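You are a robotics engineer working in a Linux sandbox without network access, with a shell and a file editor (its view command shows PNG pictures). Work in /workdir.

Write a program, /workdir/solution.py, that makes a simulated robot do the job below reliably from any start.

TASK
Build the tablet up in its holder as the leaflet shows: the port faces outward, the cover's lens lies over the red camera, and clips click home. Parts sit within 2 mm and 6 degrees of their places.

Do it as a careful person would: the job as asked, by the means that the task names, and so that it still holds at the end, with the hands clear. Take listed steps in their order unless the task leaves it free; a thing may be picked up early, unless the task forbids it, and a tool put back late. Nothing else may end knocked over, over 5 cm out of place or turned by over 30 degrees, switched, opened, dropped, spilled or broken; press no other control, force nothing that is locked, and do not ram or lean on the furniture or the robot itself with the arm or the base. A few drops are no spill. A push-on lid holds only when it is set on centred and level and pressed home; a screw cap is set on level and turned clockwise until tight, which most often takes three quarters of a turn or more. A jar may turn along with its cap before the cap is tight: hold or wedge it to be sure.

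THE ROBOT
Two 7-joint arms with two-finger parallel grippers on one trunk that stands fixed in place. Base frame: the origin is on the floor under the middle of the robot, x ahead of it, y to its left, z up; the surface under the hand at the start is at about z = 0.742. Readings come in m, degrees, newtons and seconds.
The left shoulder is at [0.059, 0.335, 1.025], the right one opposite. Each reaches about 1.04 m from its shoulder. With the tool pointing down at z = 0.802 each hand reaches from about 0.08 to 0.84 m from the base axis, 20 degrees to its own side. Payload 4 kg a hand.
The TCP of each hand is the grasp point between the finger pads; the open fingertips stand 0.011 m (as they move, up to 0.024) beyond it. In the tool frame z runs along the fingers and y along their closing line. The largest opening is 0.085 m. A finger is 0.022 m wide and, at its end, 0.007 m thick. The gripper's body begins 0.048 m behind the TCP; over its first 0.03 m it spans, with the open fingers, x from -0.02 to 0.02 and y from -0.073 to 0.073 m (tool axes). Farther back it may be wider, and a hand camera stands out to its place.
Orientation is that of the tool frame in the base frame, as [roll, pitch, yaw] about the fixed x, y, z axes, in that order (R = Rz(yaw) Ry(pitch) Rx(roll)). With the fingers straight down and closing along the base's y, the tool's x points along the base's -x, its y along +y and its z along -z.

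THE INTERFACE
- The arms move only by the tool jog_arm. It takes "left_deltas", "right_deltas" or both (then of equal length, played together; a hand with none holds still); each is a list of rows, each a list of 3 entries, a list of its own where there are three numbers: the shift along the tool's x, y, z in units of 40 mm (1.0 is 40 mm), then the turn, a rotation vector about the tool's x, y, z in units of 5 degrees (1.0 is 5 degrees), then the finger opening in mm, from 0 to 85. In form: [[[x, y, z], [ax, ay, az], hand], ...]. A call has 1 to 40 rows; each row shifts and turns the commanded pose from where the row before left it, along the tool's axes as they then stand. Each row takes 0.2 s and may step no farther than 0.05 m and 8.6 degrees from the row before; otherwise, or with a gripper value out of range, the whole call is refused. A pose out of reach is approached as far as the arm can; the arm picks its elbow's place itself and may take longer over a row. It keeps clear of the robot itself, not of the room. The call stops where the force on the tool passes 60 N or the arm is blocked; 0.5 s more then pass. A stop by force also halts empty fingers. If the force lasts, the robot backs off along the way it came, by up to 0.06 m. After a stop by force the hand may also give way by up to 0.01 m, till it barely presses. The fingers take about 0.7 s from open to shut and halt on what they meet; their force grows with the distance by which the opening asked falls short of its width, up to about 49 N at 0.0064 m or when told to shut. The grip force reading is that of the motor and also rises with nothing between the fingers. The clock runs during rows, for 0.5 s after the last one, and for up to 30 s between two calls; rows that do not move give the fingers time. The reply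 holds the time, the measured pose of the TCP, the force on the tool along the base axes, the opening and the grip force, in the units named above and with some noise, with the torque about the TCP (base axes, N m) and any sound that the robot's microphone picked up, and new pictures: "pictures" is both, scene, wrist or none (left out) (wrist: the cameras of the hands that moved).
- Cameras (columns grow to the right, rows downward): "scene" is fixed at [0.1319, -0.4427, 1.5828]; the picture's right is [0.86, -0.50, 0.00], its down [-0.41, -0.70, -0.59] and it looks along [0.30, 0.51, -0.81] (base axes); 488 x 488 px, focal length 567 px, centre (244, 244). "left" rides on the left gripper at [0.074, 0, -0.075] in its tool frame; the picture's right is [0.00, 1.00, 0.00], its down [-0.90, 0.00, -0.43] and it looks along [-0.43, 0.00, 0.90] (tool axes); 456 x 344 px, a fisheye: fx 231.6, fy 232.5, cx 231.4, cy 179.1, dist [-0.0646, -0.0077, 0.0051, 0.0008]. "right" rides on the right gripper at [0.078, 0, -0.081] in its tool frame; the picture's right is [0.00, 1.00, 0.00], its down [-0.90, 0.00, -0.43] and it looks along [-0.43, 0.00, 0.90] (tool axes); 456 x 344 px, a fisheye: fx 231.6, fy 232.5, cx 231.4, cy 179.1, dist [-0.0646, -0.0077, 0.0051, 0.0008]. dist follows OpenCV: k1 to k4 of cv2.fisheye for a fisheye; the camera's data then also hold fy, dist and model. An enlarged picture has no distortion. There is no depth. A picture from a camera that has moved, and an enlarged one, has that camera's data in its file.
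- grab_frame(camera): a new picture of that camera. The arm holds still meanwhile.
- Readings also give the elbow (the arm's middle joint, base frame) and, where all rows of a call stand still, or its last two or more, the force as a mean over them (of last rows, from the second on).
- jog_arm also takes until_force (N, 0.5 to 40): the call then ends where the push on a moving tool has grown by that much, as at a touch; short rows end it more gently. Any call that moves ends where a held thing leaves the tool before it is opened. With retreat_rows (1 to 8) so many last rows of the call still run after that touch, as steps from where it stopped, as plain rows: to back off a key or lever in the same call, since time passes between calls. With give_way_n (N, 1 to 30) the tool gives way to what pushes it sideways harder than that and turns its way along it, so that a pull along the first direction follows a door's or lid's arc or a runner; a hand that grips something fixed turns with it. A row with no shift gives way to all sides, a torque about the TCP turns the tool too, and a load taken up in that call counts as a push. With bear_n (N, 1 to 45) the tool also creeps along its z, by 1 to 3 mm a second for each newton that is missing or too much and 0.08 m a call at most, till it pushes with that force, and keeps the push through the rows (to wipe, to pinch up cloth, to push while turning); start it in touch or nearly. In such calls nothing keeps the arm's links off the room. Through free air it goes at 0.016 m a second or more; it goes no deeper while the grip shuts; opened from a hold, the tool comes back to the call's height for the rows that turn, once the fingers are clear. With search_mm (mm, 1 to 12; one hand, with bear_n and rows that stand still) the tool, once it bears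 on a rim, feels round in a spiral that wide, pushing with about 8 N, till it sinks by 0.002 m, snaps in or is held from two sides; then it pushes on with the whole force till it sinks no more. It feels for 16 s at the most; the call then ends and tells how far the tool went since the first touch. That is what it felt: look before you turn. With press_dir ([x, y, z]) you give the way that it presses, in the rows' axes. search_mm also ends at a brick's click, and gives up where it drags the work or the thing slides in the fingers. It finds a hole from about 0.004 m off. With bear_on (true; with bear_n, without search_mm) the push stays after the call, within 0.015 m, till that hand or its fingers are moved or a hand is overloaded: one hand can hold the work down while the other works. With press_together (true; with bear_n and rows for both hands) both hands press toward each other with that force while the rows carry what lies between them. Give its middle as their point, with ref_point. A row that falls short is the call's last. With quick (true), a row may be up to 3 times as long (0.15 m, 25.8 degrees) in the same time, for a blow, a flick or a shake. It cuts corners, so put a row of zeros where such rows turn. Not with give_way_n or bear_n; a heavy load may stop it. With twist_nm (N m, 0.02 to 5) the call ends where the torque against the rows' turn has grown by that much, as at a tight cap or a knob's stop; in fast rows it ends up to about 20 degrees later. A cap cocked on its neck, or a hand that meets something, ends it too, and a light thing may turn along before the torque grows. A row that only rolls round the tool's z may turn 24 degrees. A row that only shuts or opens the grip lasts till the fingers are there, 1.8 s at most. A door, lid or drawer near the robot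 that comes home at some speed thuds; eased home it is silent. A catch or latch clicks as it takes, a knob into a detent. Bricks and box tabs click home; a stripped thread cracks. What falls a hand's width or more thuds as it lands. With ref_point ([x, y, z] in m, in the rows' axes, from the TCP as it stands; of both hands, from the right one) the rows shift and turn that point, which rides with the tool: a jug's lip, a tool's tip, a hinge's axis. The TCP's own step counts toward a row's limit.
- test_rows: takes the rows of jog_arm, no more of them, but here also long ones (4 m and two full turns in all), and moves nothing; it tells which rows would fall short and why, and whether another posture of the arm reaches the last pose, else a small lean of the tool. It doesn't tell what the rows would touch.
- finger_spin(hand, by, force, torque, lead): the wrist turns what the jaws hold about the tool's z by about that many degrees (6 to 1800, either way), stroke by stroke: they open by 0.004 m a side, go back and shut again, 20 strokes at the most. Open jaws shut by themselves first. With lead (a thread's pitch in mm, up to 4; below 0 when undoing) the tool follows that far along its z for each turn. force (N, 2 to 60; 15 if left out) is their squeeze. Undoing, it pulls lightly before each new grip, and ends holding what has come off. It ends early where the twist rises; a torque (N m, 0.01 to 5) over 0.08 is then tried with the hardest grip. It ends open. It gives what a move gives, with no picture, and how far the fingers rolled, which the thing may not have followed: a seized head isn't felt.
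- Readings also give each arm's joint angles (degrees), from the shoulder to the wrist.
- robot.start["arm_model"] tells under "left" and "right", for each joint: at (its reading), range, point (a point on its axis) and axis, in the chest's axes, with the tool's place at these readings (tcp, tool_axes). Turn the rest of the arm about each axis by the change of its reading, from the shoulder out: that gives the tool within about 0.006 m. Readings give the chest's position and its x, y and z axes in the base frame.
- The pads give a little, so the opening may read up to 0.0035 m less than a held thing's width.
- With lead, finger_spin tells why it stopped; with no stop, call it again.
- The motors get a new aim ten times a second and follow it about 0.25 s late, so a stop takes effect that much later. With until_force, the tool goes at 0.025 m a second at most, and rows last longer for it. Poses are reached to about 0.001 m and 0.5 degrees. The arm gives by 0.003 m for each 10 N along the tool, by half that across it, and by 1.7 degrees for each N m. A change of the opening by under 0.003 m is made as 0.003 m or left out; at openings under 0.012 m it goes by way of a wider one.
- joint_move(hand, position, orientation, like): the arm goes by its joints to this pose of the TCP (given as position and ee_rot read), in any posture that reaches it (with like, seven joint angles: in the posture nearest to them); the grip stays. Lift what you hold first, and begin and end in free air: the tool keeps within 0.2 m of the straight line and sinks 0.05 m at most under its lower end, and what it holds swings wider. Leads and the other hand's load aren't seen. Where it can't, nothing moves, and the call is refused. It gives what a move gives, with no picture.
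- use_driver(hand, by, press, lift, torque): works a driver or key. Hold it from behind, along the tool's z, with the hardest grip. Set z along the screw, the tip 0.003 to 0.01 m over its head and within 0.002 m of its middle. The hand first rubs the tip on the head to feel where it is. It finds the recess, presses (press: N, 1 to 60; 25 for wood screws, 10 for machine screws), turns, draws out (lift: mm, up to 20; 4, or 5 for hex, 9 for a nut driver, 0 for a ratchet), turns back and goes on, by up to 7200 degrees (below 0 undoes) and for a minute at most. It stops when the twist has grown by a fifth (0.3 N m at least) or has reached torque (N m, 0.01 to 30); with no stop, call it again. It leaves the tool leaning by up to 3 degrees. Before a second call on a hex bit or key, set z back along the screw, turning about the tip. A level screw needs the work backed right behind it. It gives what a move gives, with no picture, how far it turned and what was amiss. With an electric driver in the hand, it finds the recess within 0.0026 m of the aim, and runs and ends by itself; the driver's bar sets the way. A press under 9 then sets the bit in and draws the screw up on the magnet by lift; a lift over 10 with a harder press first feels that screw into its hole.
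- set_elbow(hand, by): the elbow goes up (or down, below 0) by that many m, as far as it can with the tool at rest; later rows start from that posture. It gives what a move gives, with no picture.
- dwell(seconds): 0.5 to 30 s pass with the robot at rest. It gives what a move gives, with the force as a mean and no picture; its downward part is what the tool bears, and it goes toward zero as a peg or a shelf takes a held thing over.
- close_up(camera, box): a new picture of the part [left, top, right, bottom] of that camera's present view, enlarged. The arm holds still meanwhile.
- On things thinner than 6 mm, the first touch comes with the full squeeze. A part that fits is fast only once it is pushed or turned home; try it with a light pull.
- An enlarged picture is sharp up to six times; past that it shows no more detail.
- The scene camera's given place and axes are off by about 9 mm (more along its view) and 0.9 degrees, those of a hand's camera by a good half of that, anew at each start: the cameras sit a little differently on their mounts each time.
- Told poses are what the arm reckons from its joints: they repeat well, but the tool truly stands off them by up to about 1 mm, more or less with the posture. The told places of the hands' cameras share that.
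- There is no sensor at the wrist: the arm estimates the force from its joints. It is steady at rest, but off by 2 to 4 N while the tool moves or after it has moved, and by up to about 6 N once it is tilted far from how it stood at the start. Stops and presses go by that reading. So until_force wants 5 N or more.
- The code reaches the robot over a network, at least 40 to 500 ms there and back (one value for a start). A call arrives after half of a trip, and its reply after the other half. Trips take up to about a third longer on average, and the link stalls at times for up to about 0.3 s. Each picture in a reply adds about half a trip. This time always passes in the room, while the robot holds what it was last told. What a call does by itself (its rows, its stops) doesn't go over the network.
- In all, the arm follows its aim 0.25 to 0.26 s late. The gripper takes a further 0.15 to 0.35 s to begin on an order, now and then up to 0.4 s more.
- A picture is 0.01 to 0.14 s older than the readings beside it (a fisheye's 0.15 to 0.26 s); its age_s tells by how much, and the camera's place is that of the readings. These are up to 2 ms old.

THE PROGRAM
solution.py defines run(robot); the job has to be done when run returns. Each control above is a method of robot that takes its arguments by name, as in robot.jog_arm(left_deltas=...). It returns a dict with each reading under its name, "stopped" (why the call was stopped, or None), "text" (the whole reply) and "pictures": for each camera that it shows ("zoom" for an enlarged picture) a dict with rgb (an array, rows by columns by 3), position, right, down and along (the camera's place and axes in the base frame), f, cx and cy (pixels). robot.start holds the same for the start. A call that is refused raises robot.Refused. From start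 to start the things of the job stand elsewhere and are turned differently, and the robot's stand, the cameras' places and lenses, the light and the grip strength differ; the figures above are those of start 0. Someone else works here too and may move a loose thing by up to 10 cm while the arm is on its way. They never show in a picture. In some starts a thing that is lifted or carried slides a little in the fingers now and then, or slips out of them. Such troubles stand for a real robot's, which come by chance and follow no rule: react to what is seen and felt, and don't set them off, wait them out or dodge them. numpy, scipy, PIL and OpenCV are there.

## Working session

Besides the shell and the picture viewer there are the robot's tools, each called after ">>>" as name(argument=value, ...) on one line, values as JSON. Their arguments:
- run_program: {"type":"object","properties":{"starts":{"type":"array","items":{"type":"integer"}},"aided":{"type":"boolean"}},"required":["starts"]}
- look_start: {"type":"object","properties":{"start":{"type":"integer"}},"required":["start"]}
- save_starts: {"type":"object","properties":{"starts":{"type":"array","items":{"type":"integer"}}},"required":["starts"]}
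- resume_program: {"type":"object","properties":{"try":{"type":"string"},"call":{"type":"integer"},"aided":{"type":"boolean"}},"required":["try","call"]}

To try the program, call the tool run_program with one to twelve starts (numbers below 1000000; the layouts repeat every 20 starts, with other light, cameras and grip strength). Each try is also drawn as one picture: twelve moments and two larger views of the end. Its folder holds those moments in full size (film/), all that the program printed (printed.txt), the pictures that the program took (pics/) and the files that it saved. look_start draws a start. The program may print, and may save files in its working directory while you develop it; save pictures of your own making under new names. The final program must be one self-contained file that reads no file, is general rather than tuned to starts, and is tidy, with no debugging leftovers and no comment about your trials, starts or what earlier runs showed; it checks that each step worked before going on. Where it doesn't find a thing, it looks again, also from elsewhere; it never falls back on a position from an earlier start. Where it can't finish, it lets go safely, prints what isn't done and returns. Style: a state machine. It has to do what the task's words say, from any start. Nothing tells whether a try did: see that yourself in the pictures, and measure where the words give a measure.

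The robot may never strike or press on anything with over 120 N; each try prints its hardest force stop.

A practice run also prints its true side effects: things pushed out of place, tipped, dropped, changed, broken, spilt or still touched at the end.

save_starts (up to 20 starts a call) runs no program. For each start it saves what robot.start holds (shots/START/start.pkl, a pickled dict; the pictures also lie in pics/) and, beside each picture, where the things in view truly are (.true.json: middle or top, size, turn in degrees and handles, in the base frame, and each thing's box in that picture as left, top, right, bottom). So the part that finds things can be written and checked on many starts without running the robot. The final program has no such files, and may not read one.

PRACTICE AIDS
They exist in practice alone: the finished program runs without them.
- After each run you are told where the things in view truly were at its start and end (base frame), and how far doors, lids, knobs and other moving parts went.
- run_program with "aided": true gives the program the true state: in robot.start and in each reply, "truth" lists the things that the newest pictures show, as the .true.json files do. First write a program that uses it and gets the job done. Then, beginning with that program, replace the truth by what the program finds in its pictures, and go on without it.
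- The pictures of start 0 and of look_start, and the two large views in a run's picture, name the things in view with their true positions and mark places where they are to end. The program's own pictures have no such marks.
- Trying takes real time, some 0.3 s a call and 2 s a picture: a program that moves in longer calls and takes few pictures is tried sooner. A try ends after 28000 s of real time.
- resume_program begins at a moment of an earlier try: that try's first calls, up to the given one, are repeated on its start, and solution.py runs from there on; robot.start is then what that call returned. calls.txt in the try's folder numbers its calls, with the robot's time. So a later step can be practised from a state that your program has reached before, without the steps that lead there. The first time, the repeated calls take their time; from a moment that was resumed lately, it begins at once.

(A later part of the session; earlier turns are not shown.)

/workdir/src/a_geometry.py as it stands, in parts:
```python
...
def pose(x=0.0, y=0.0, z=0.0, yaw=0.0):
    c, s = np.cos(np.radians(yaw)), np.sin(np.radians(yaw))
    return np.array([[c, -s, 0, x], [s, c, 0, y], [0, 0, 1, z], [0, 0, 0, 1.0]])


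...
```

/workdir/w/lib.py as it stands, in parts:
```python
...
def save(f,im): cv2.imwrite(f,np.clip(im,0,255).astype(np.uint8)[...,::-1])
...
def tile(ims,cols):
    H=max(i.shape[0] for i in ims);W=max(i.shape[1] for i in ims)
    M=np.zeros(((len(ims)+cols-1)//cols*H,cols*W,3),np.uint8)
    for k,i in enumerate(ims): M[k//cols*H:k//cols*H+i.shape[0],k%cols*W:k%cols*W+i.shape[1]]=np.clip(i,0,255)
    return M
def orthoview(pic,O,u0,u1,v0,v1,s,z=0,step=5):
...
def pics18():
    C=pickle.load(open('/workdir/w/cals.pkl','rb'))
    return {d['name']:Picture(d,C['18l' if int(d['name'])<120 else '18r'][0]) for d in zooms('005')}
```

View /workdir/w/a.png

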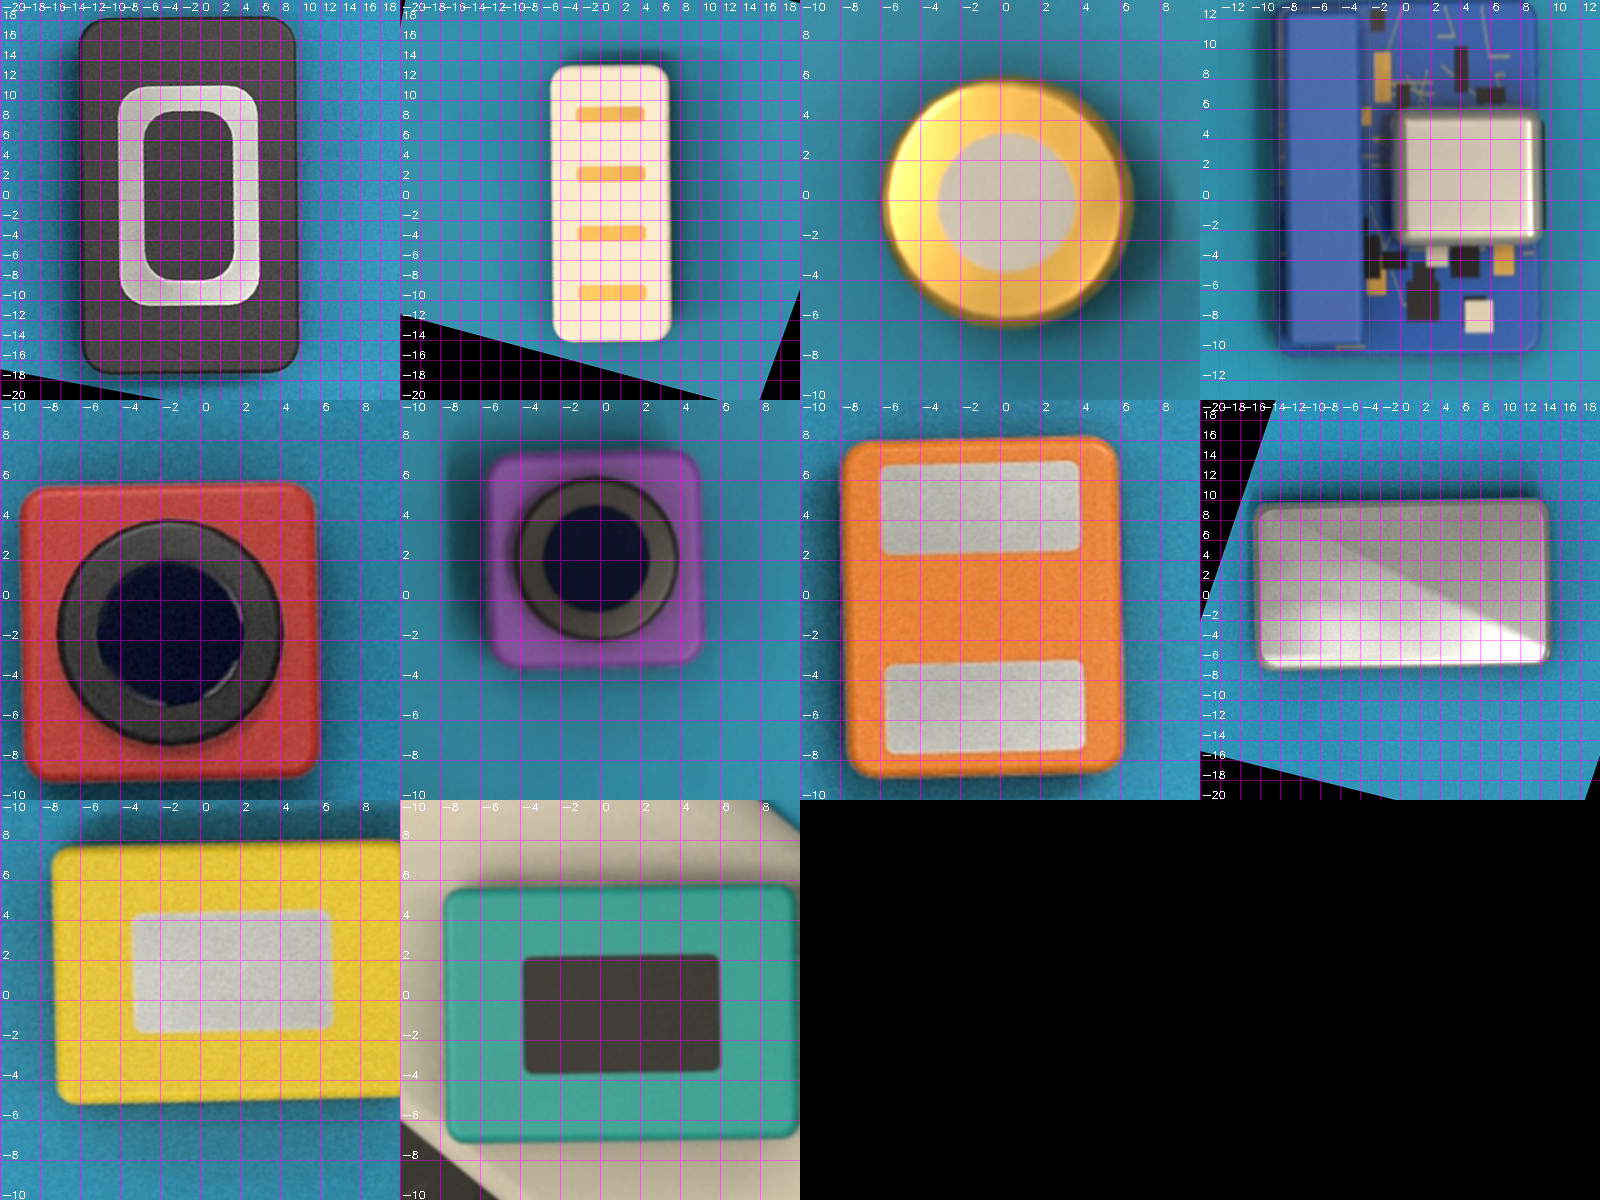

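View /workdir/w/b.png

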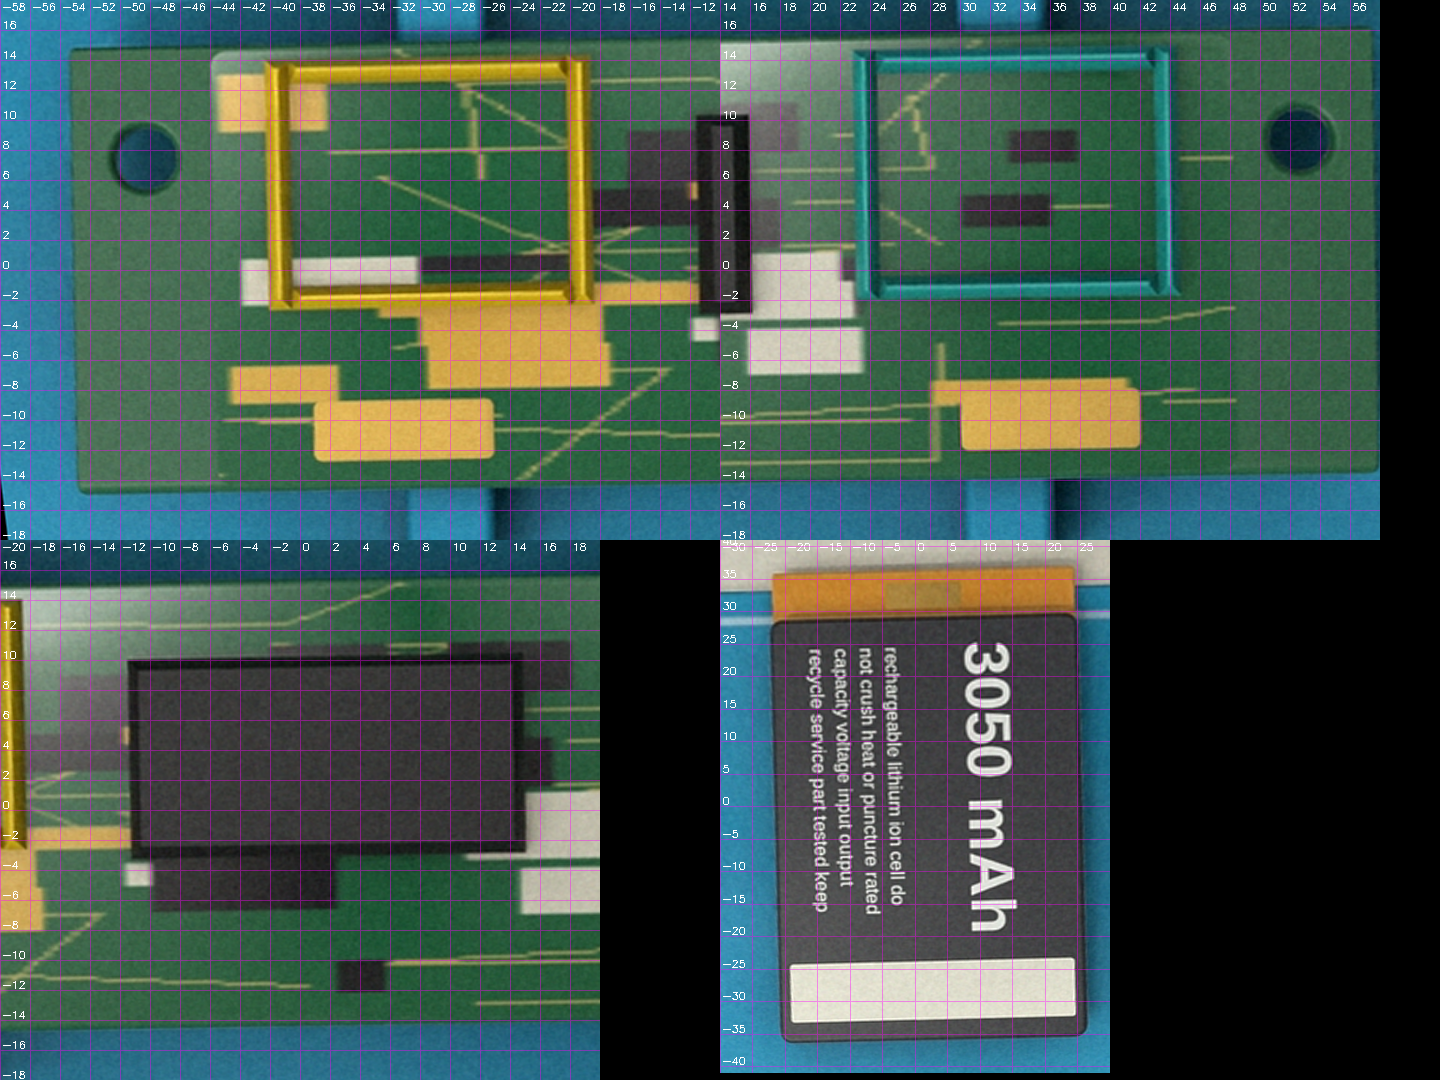

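```bash
cd /workdir/w; cat > o3.py <<'EOF'
from lib import *
P=pics18()
O=pose(570,224,751,-1)
A=orthoview(P['090'],O,-110,10,-70,70,5.5,step=5);B=orthoview(P['101'],O,-10,110,-70,70,5.5,step=5)
C=orthoview(P['106'],pose(353,250,746,-86),20,70,-10,10,13,step=2)
D=orthoview(P['093'],O,-110,-40,-10,70,5.5,step=5)
save('a.png',tile([A,B,C,D],2))
EOF
python3 o3.py
```

```text
(no output)
```

View /workdir/w/a.png

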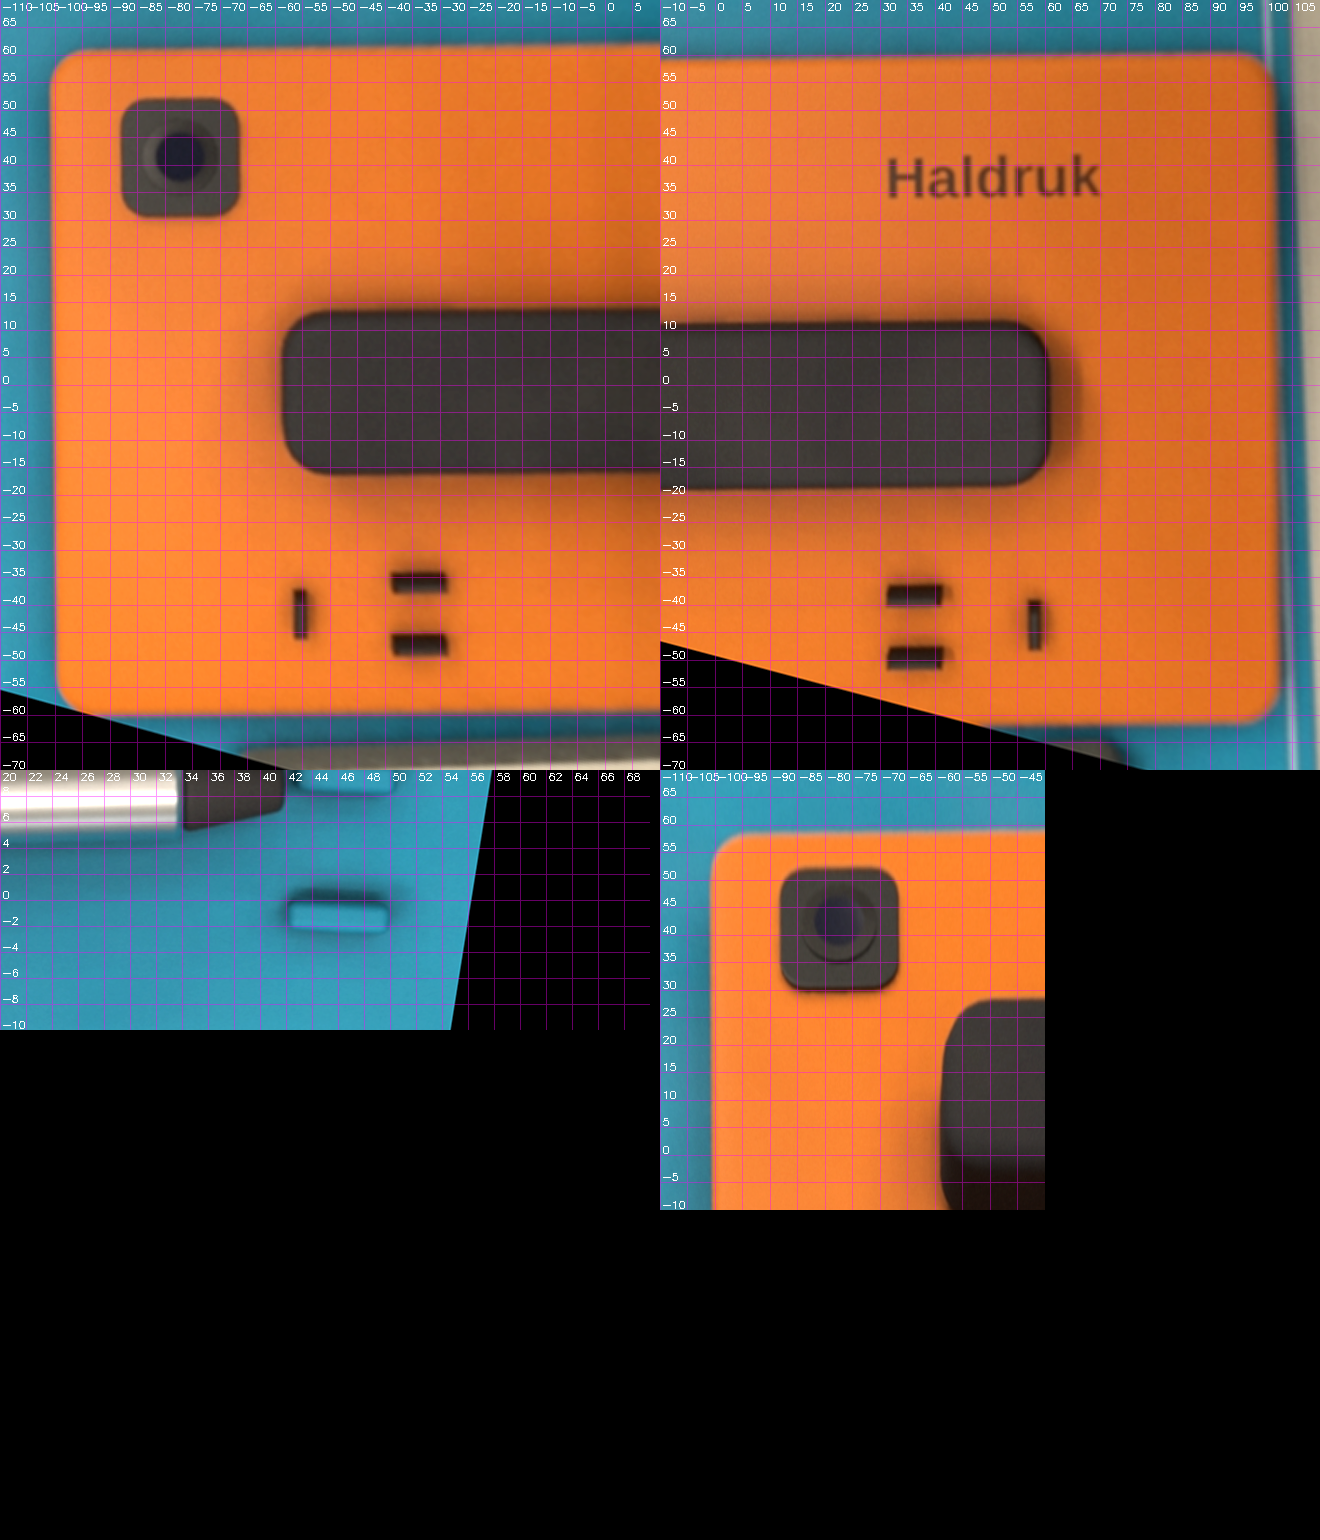

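```bash
cd /workdir; ls; ls src w runs; cat src/a_geometry.py; cat src/b_models.py
```

```text
pics
runs
shots
solution.py
src
start0
w
runs:
002_start0
003_start0
004_start18
005_start18
006_start0

src:
a_geometry.py
b_models.py
c_vision.py

w:
a.png
b.png
base.py
c.png
cal0.pkl
cal0.py
cal0r.pkl
cal1.py
cal18.pkl
cal2.py
cal3.py
cal4.py
cals.pkl
dev.py
lib.py
m0.png
m12.png
m16.png
m4.png
m8.png
mont.py
o1.py
o2.py
o3.py
truth.txt
import itertools

import cv2
import numpy as np
from scipy.optimize import least_squares
from scipy.spatial.transform import Rotation


# ----------------------------------------------------------------- geometry

def frame(rotation=np.eye(3), position=(0, 0, 0)):
    out = np.eye(4)
    out[:3, :3] = rotation
    out[:3, 3] = position
    return out


def pose(x=0.0, y=0.0, z=0.0, yaw=0.0):
    c, s = np.cos(np.radians(yaw)), np.sin(np.radians(yaw))
    return np.array([[c, -s, 0, x], [s, c, 0, y], [0, 0, 1, z], [0, 0, 0, 1.0]])


def twist(six):
    """The frame for a shift (mm) and a rotation vector (degrees)."""
    return frame(cv2.Rodrigues(np.radians(np.asarray(six[3:], float)))[0], six[:3])


def untwist(t):
    return np.r_[t[:3, 3], Rotation.from_matrix(t[:3, :3]).as_rotvec(degrees=True)]


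def inverse(t):
    return frame(t[:3, :3].T, -t[:3, :3].T @ t[:3, 3])


def apply(t, points):
    return np.asarray(points) @ t[:3, :3].T + t[:3, 3]


def lifted(t, by):
    return pose(z=by) @ t


def yaw_of(t):
    return np.degrees(np.arctan2(t[1, 0], t[0, 0]))


def tilt_of(t):
    return np.degrees(np.arccos(np.clip(t[2, 2], -1, 1)))


def levelled(t):
    return pose(*t[:3, 3], yaw_of(t))


def wrap(angle, period=360.0):
    return (angle + period / 2) % period - period / 2


def apart(a, b):
    """The level distance between two frames."""
    return float(np.linalg.norm(a[:2, 3] - b[:2, 3]))


def lattice(xs, ys, z=0.0):
    x, y = np.meshgrid(xs, ys)
    return np.stack([x, y, np.full_like(x, z, dtype=float)], -1)


class Solid:
    """An upright prism with rounded corners; with no height it is a print on what lies below."""

    def __init__(self, colour, x, y, w, h, bottom, top=None, radius=0.0, trust=1.0):
        self.colour, self.trust = colour, trust
        self.bottom = bottom
        self.top = bottom + 0.02 if top is None else top
        self.middle, self.half = np.array([x, y], float), np.array([w, h]) / 2
        self.radius = radius
        angles = np.radians(np.arange(0, 360, 15 if radius else 90))
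        self.normals = np.c_[np.cos(angles), np.sin(angles)]
        self.offsets = self.normals @ self.middle + abs(self.normals) @ (self.half - radius) + radius

    def outline(self, step):
        """Points along the outline, sharp corners left out, and their outward normals."""
        core = self.half - self.radius
        points, normals = [], []
        for quarter in range(4):
            axis = quarter % 2
            out = np.eye(2)[axis] * (1 if quarter < 2 else -1)
            along = np.array([-out[1], out[0]])
            reach = core[1 - axis] - max(0.0, 0.7 - self.radius)
            count = int(2 * reach / step + 0.5)
            for k in range(count):
                points.append(out * self.half[axis] + along * reach * ((2 * k + 1) / count - 1))
                normals.append(out)
            count = int(np.pi / 2 * self.radius / step + 0.5) if self.radius > 1.4 else 0
            for k in range(count):
                angle = np.pi / 2 * (k + 0.5) / count
                normals.append(out * np.cos(angle) + along * np.sin(angle))
                points.append(core * (out + along) + self.radius * normals[-1])
        return np.reshape(points, (-1, 2)) + self.middle, np.reshape(normals, (-1, 2))

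    def entry(self, origins, rays):
        """How far each downward ray goes till it enters (inf if never), and if by the top."""
        upper = (self.top - origins[:, 2]) / rays[:, 2]
        lower = (self.bottom - origins[:, 2]) / rays[:, 2]
        a = origins[:, :2] + upper[:, None] * rays[:, :2]
        b = origins[:, :2] + lower[:, None] * rays[:, :2]
        near = np.flatnonzero(((np.minimum(a, b) <= self.middle + self.half)
                               & (np.maximum(a, b) >= self.middle - self.half)).all(1))
        distance, by_top = np.full(len(rays), np.inf), np.zeros(len(rays), bool)
        if len(near):
            out_a = a[near] @ self.normals.T - self.offsets
            out_b = b[near] @ self.normals.T - self.offsets
            cut = out_a / np.where(out_a == out_b, 1e-9, out_a - out_b)
            enter = np.where(out_a > 0, np.where(out_b > 0, 2.0, cut), 0.0).max(1)
            leave = np.where((out_a <= 0) & (out_b > 0), cut, 1.0).min(1)
            depth = upper[near] + enter * (lower[near] - upper[near])
            distance[near] = np.where(enter <= leave, depth, np.inf)
            by_top[near] = enter == 0
        return distance, by_top


class Model:
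    """A thing made of solids. Its origin lies under its middle; `period` is its symmetry."""

    def __init__(self, solids, period=360, face=None, step=0.8):
        self.solids, self.period = solids, period
        self.size = 2 * np.max([abs(s.middle) + s.half for s in solids], 0)
        self.height = max(s.top for s in solids)
        self.face = self.height if face is None else face
        points, normals, owners, trust = [], [], [], []
        for k, s in enumerate(solids):
            xy, out = s.outline(step)
            levels = [(s.top, 1.0)] + [(s.bottom, 0.5)] * (s.top - s.bottom > 0.3)
            for z, weight in levels * (s.trust > 0):
                points += [(*p, z) for p in xy]
                normals += [(*n, 0.0) for n in out]
                owners += [k] * len(xy)
                trust += [weight * s.trust] * len(xy)
        self.points, self.normals = np.array(points), np.array(normals)
        self.owners, self.trust = np.array(owners), np.array(trust)


def cast(scene, origins, rays):
    """Follows rays into a list of (model, frame).

    Gives the first solid on each ray, counted through the whole list (-1 for none),
    the distance to it, and whether it is met on its top.
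    """
    origins = np.broadcast_to(origins, rays.shape)
    index, nearest = np.full(len(rays), -1), np.full(len(rays), np.inf)
    on_top, count = np.zeros(len(rays), bool), 0
    for model, at in scene:
        local_origins, local_rays = apply(inverse(at), origins), rays @ at[:3, :3]
        local_rays[:, 2] = np.minimum(local_rays[:, 2], -1e-3)
        for solid in model.solids:
            distance, by_top = solid.entry(local_origins, local_rays)
            closer = distance < nearest
            index[closer], nearest[closer], on_top[closer] = count, distance[closer], by_top[closer]
            count += 1
    return index, nearest, on_top


def highest(scene, points):
    """The height of the scene over each of the points (-inf where there is nothing)."""
    origins = np.c_[points[:, :2], np.full(len(points), 2000.0)]
    return 2000.0 - cast(scene, origins, np.tile([0.0, 0.0, -1.0], (len(points), 1)))[1]


# ------------------------------------------------------------------- the kit

COLOURS = {
    'black': (48, 48, 50), 'floor': (135, 135, 135), 'cream': (195, 192, 178),
    'white': (205, 205, 198), 'steel': (160, 160, 160), 'gold': (200, 160, 70),
    'red': (170, 48, 45), 'purple': (110, 55, 140), 'blue': (45, 78, 150),
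    'navy': (20, 25, 55), 'teal': (35, 140, 130), 'yellow': (205, 180, 45),
    'orange': (205, 110, 40), 'amber': (180, 125, 45), 'green': (45, 95, 58),
    'pale green': (108, 142, 112), 'mat': (40, 125, 165), 'finger': (30, 30, 30),
}
METALS = ('steel', 'gold')


def fence(colour, x, y, w, h, bottom, top, wall=1.8):
    """Four bars round an opening of w by h."""
    dx, dy = (w + wall) / 2, (h + wall) / 2
    return ([Solid(colour, x + s * dx, y, wall, h + 2 * wall, bottom, top, trust=0.5) for s in (-1, 1)]
            + [Solid(colour, x, y + s * dy, w + 2 * wall, wall, bottom, top, trust=0.5) for s in (-1, 1)])


def tablet_model():
    """The frame in its holder; the origin is on the frame's floor, the board's side is +y."""
    solids = [Solid('cream', 0, 0, 221, 141, -12, -4, 5, trust=0.2),
              Solid('floor', 0, 0, 200, 120, -4, 0, trust=0),
              Solid('pale green', 0, 39, 108, 30, 0, radius=1.5)]
    solids += fence('black', 0, 0, 195.6, 115.6, -3.9, 2.5, wall=4.7)
    for colour, x, y, w, h in POCKETS:
        solids.append(Solid(colour, x, y, w - 4, h - 4, 0, radius=4 if colour == 'gold' else 0.8))
        solids += fence('black', x, y, w + 0.8, h + 0.8, 0, 1.7)
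    for sx, sy in itertools.product((-1, 1), repeat=2):
        for x in (-33, 33):
            solids.append(Solid('black', x + sx * 25.3, -18 + sy * 33.3, 1.8, 11.8, 0, 1.7, trust=0.5))
            solids.append(Solid('black', x + sx * 20.3, -18 + sy * 38.3, 11.8, 1.8, 0, 1.7, trust=0.5))
        solids.append(Solid('black', sx * 98.5, sy * 54, 2.5, 5, 0, 6.5, trust=0))
        solids.append(Solid('black', sx * 94, sy * 58.5, 5, 2.5, 0, 6.5, trust=0))
        solids.append(Solid('cream', sx * 106.5, sy * 53.5, 6, 31, -4, 1, trust=0))
        solids.append(Solid('cream', sx * 90, sy * 66.5, 26, 6, -4, 1, trust=0))
    solids += [Solid('gold', x, 47, 3, 3, 0, 6, 1.5, trust=0) for x in (-50, 50)]
    return Model(solids, face=0.5, step=1.5)


POCKETS = [('black', -81, -30, 22, 36), ('black', 81, -30, 22, 36), ('red', -78, 42, 15, 15),
           ('white', -83, 10, 12, 28), ('purple', 64.5, 45, 11, 11), ('blue', 85, 33, 18, 24),
           ('gold', 81, 5, 13, 13)]
TABLET = tablet_model()
```

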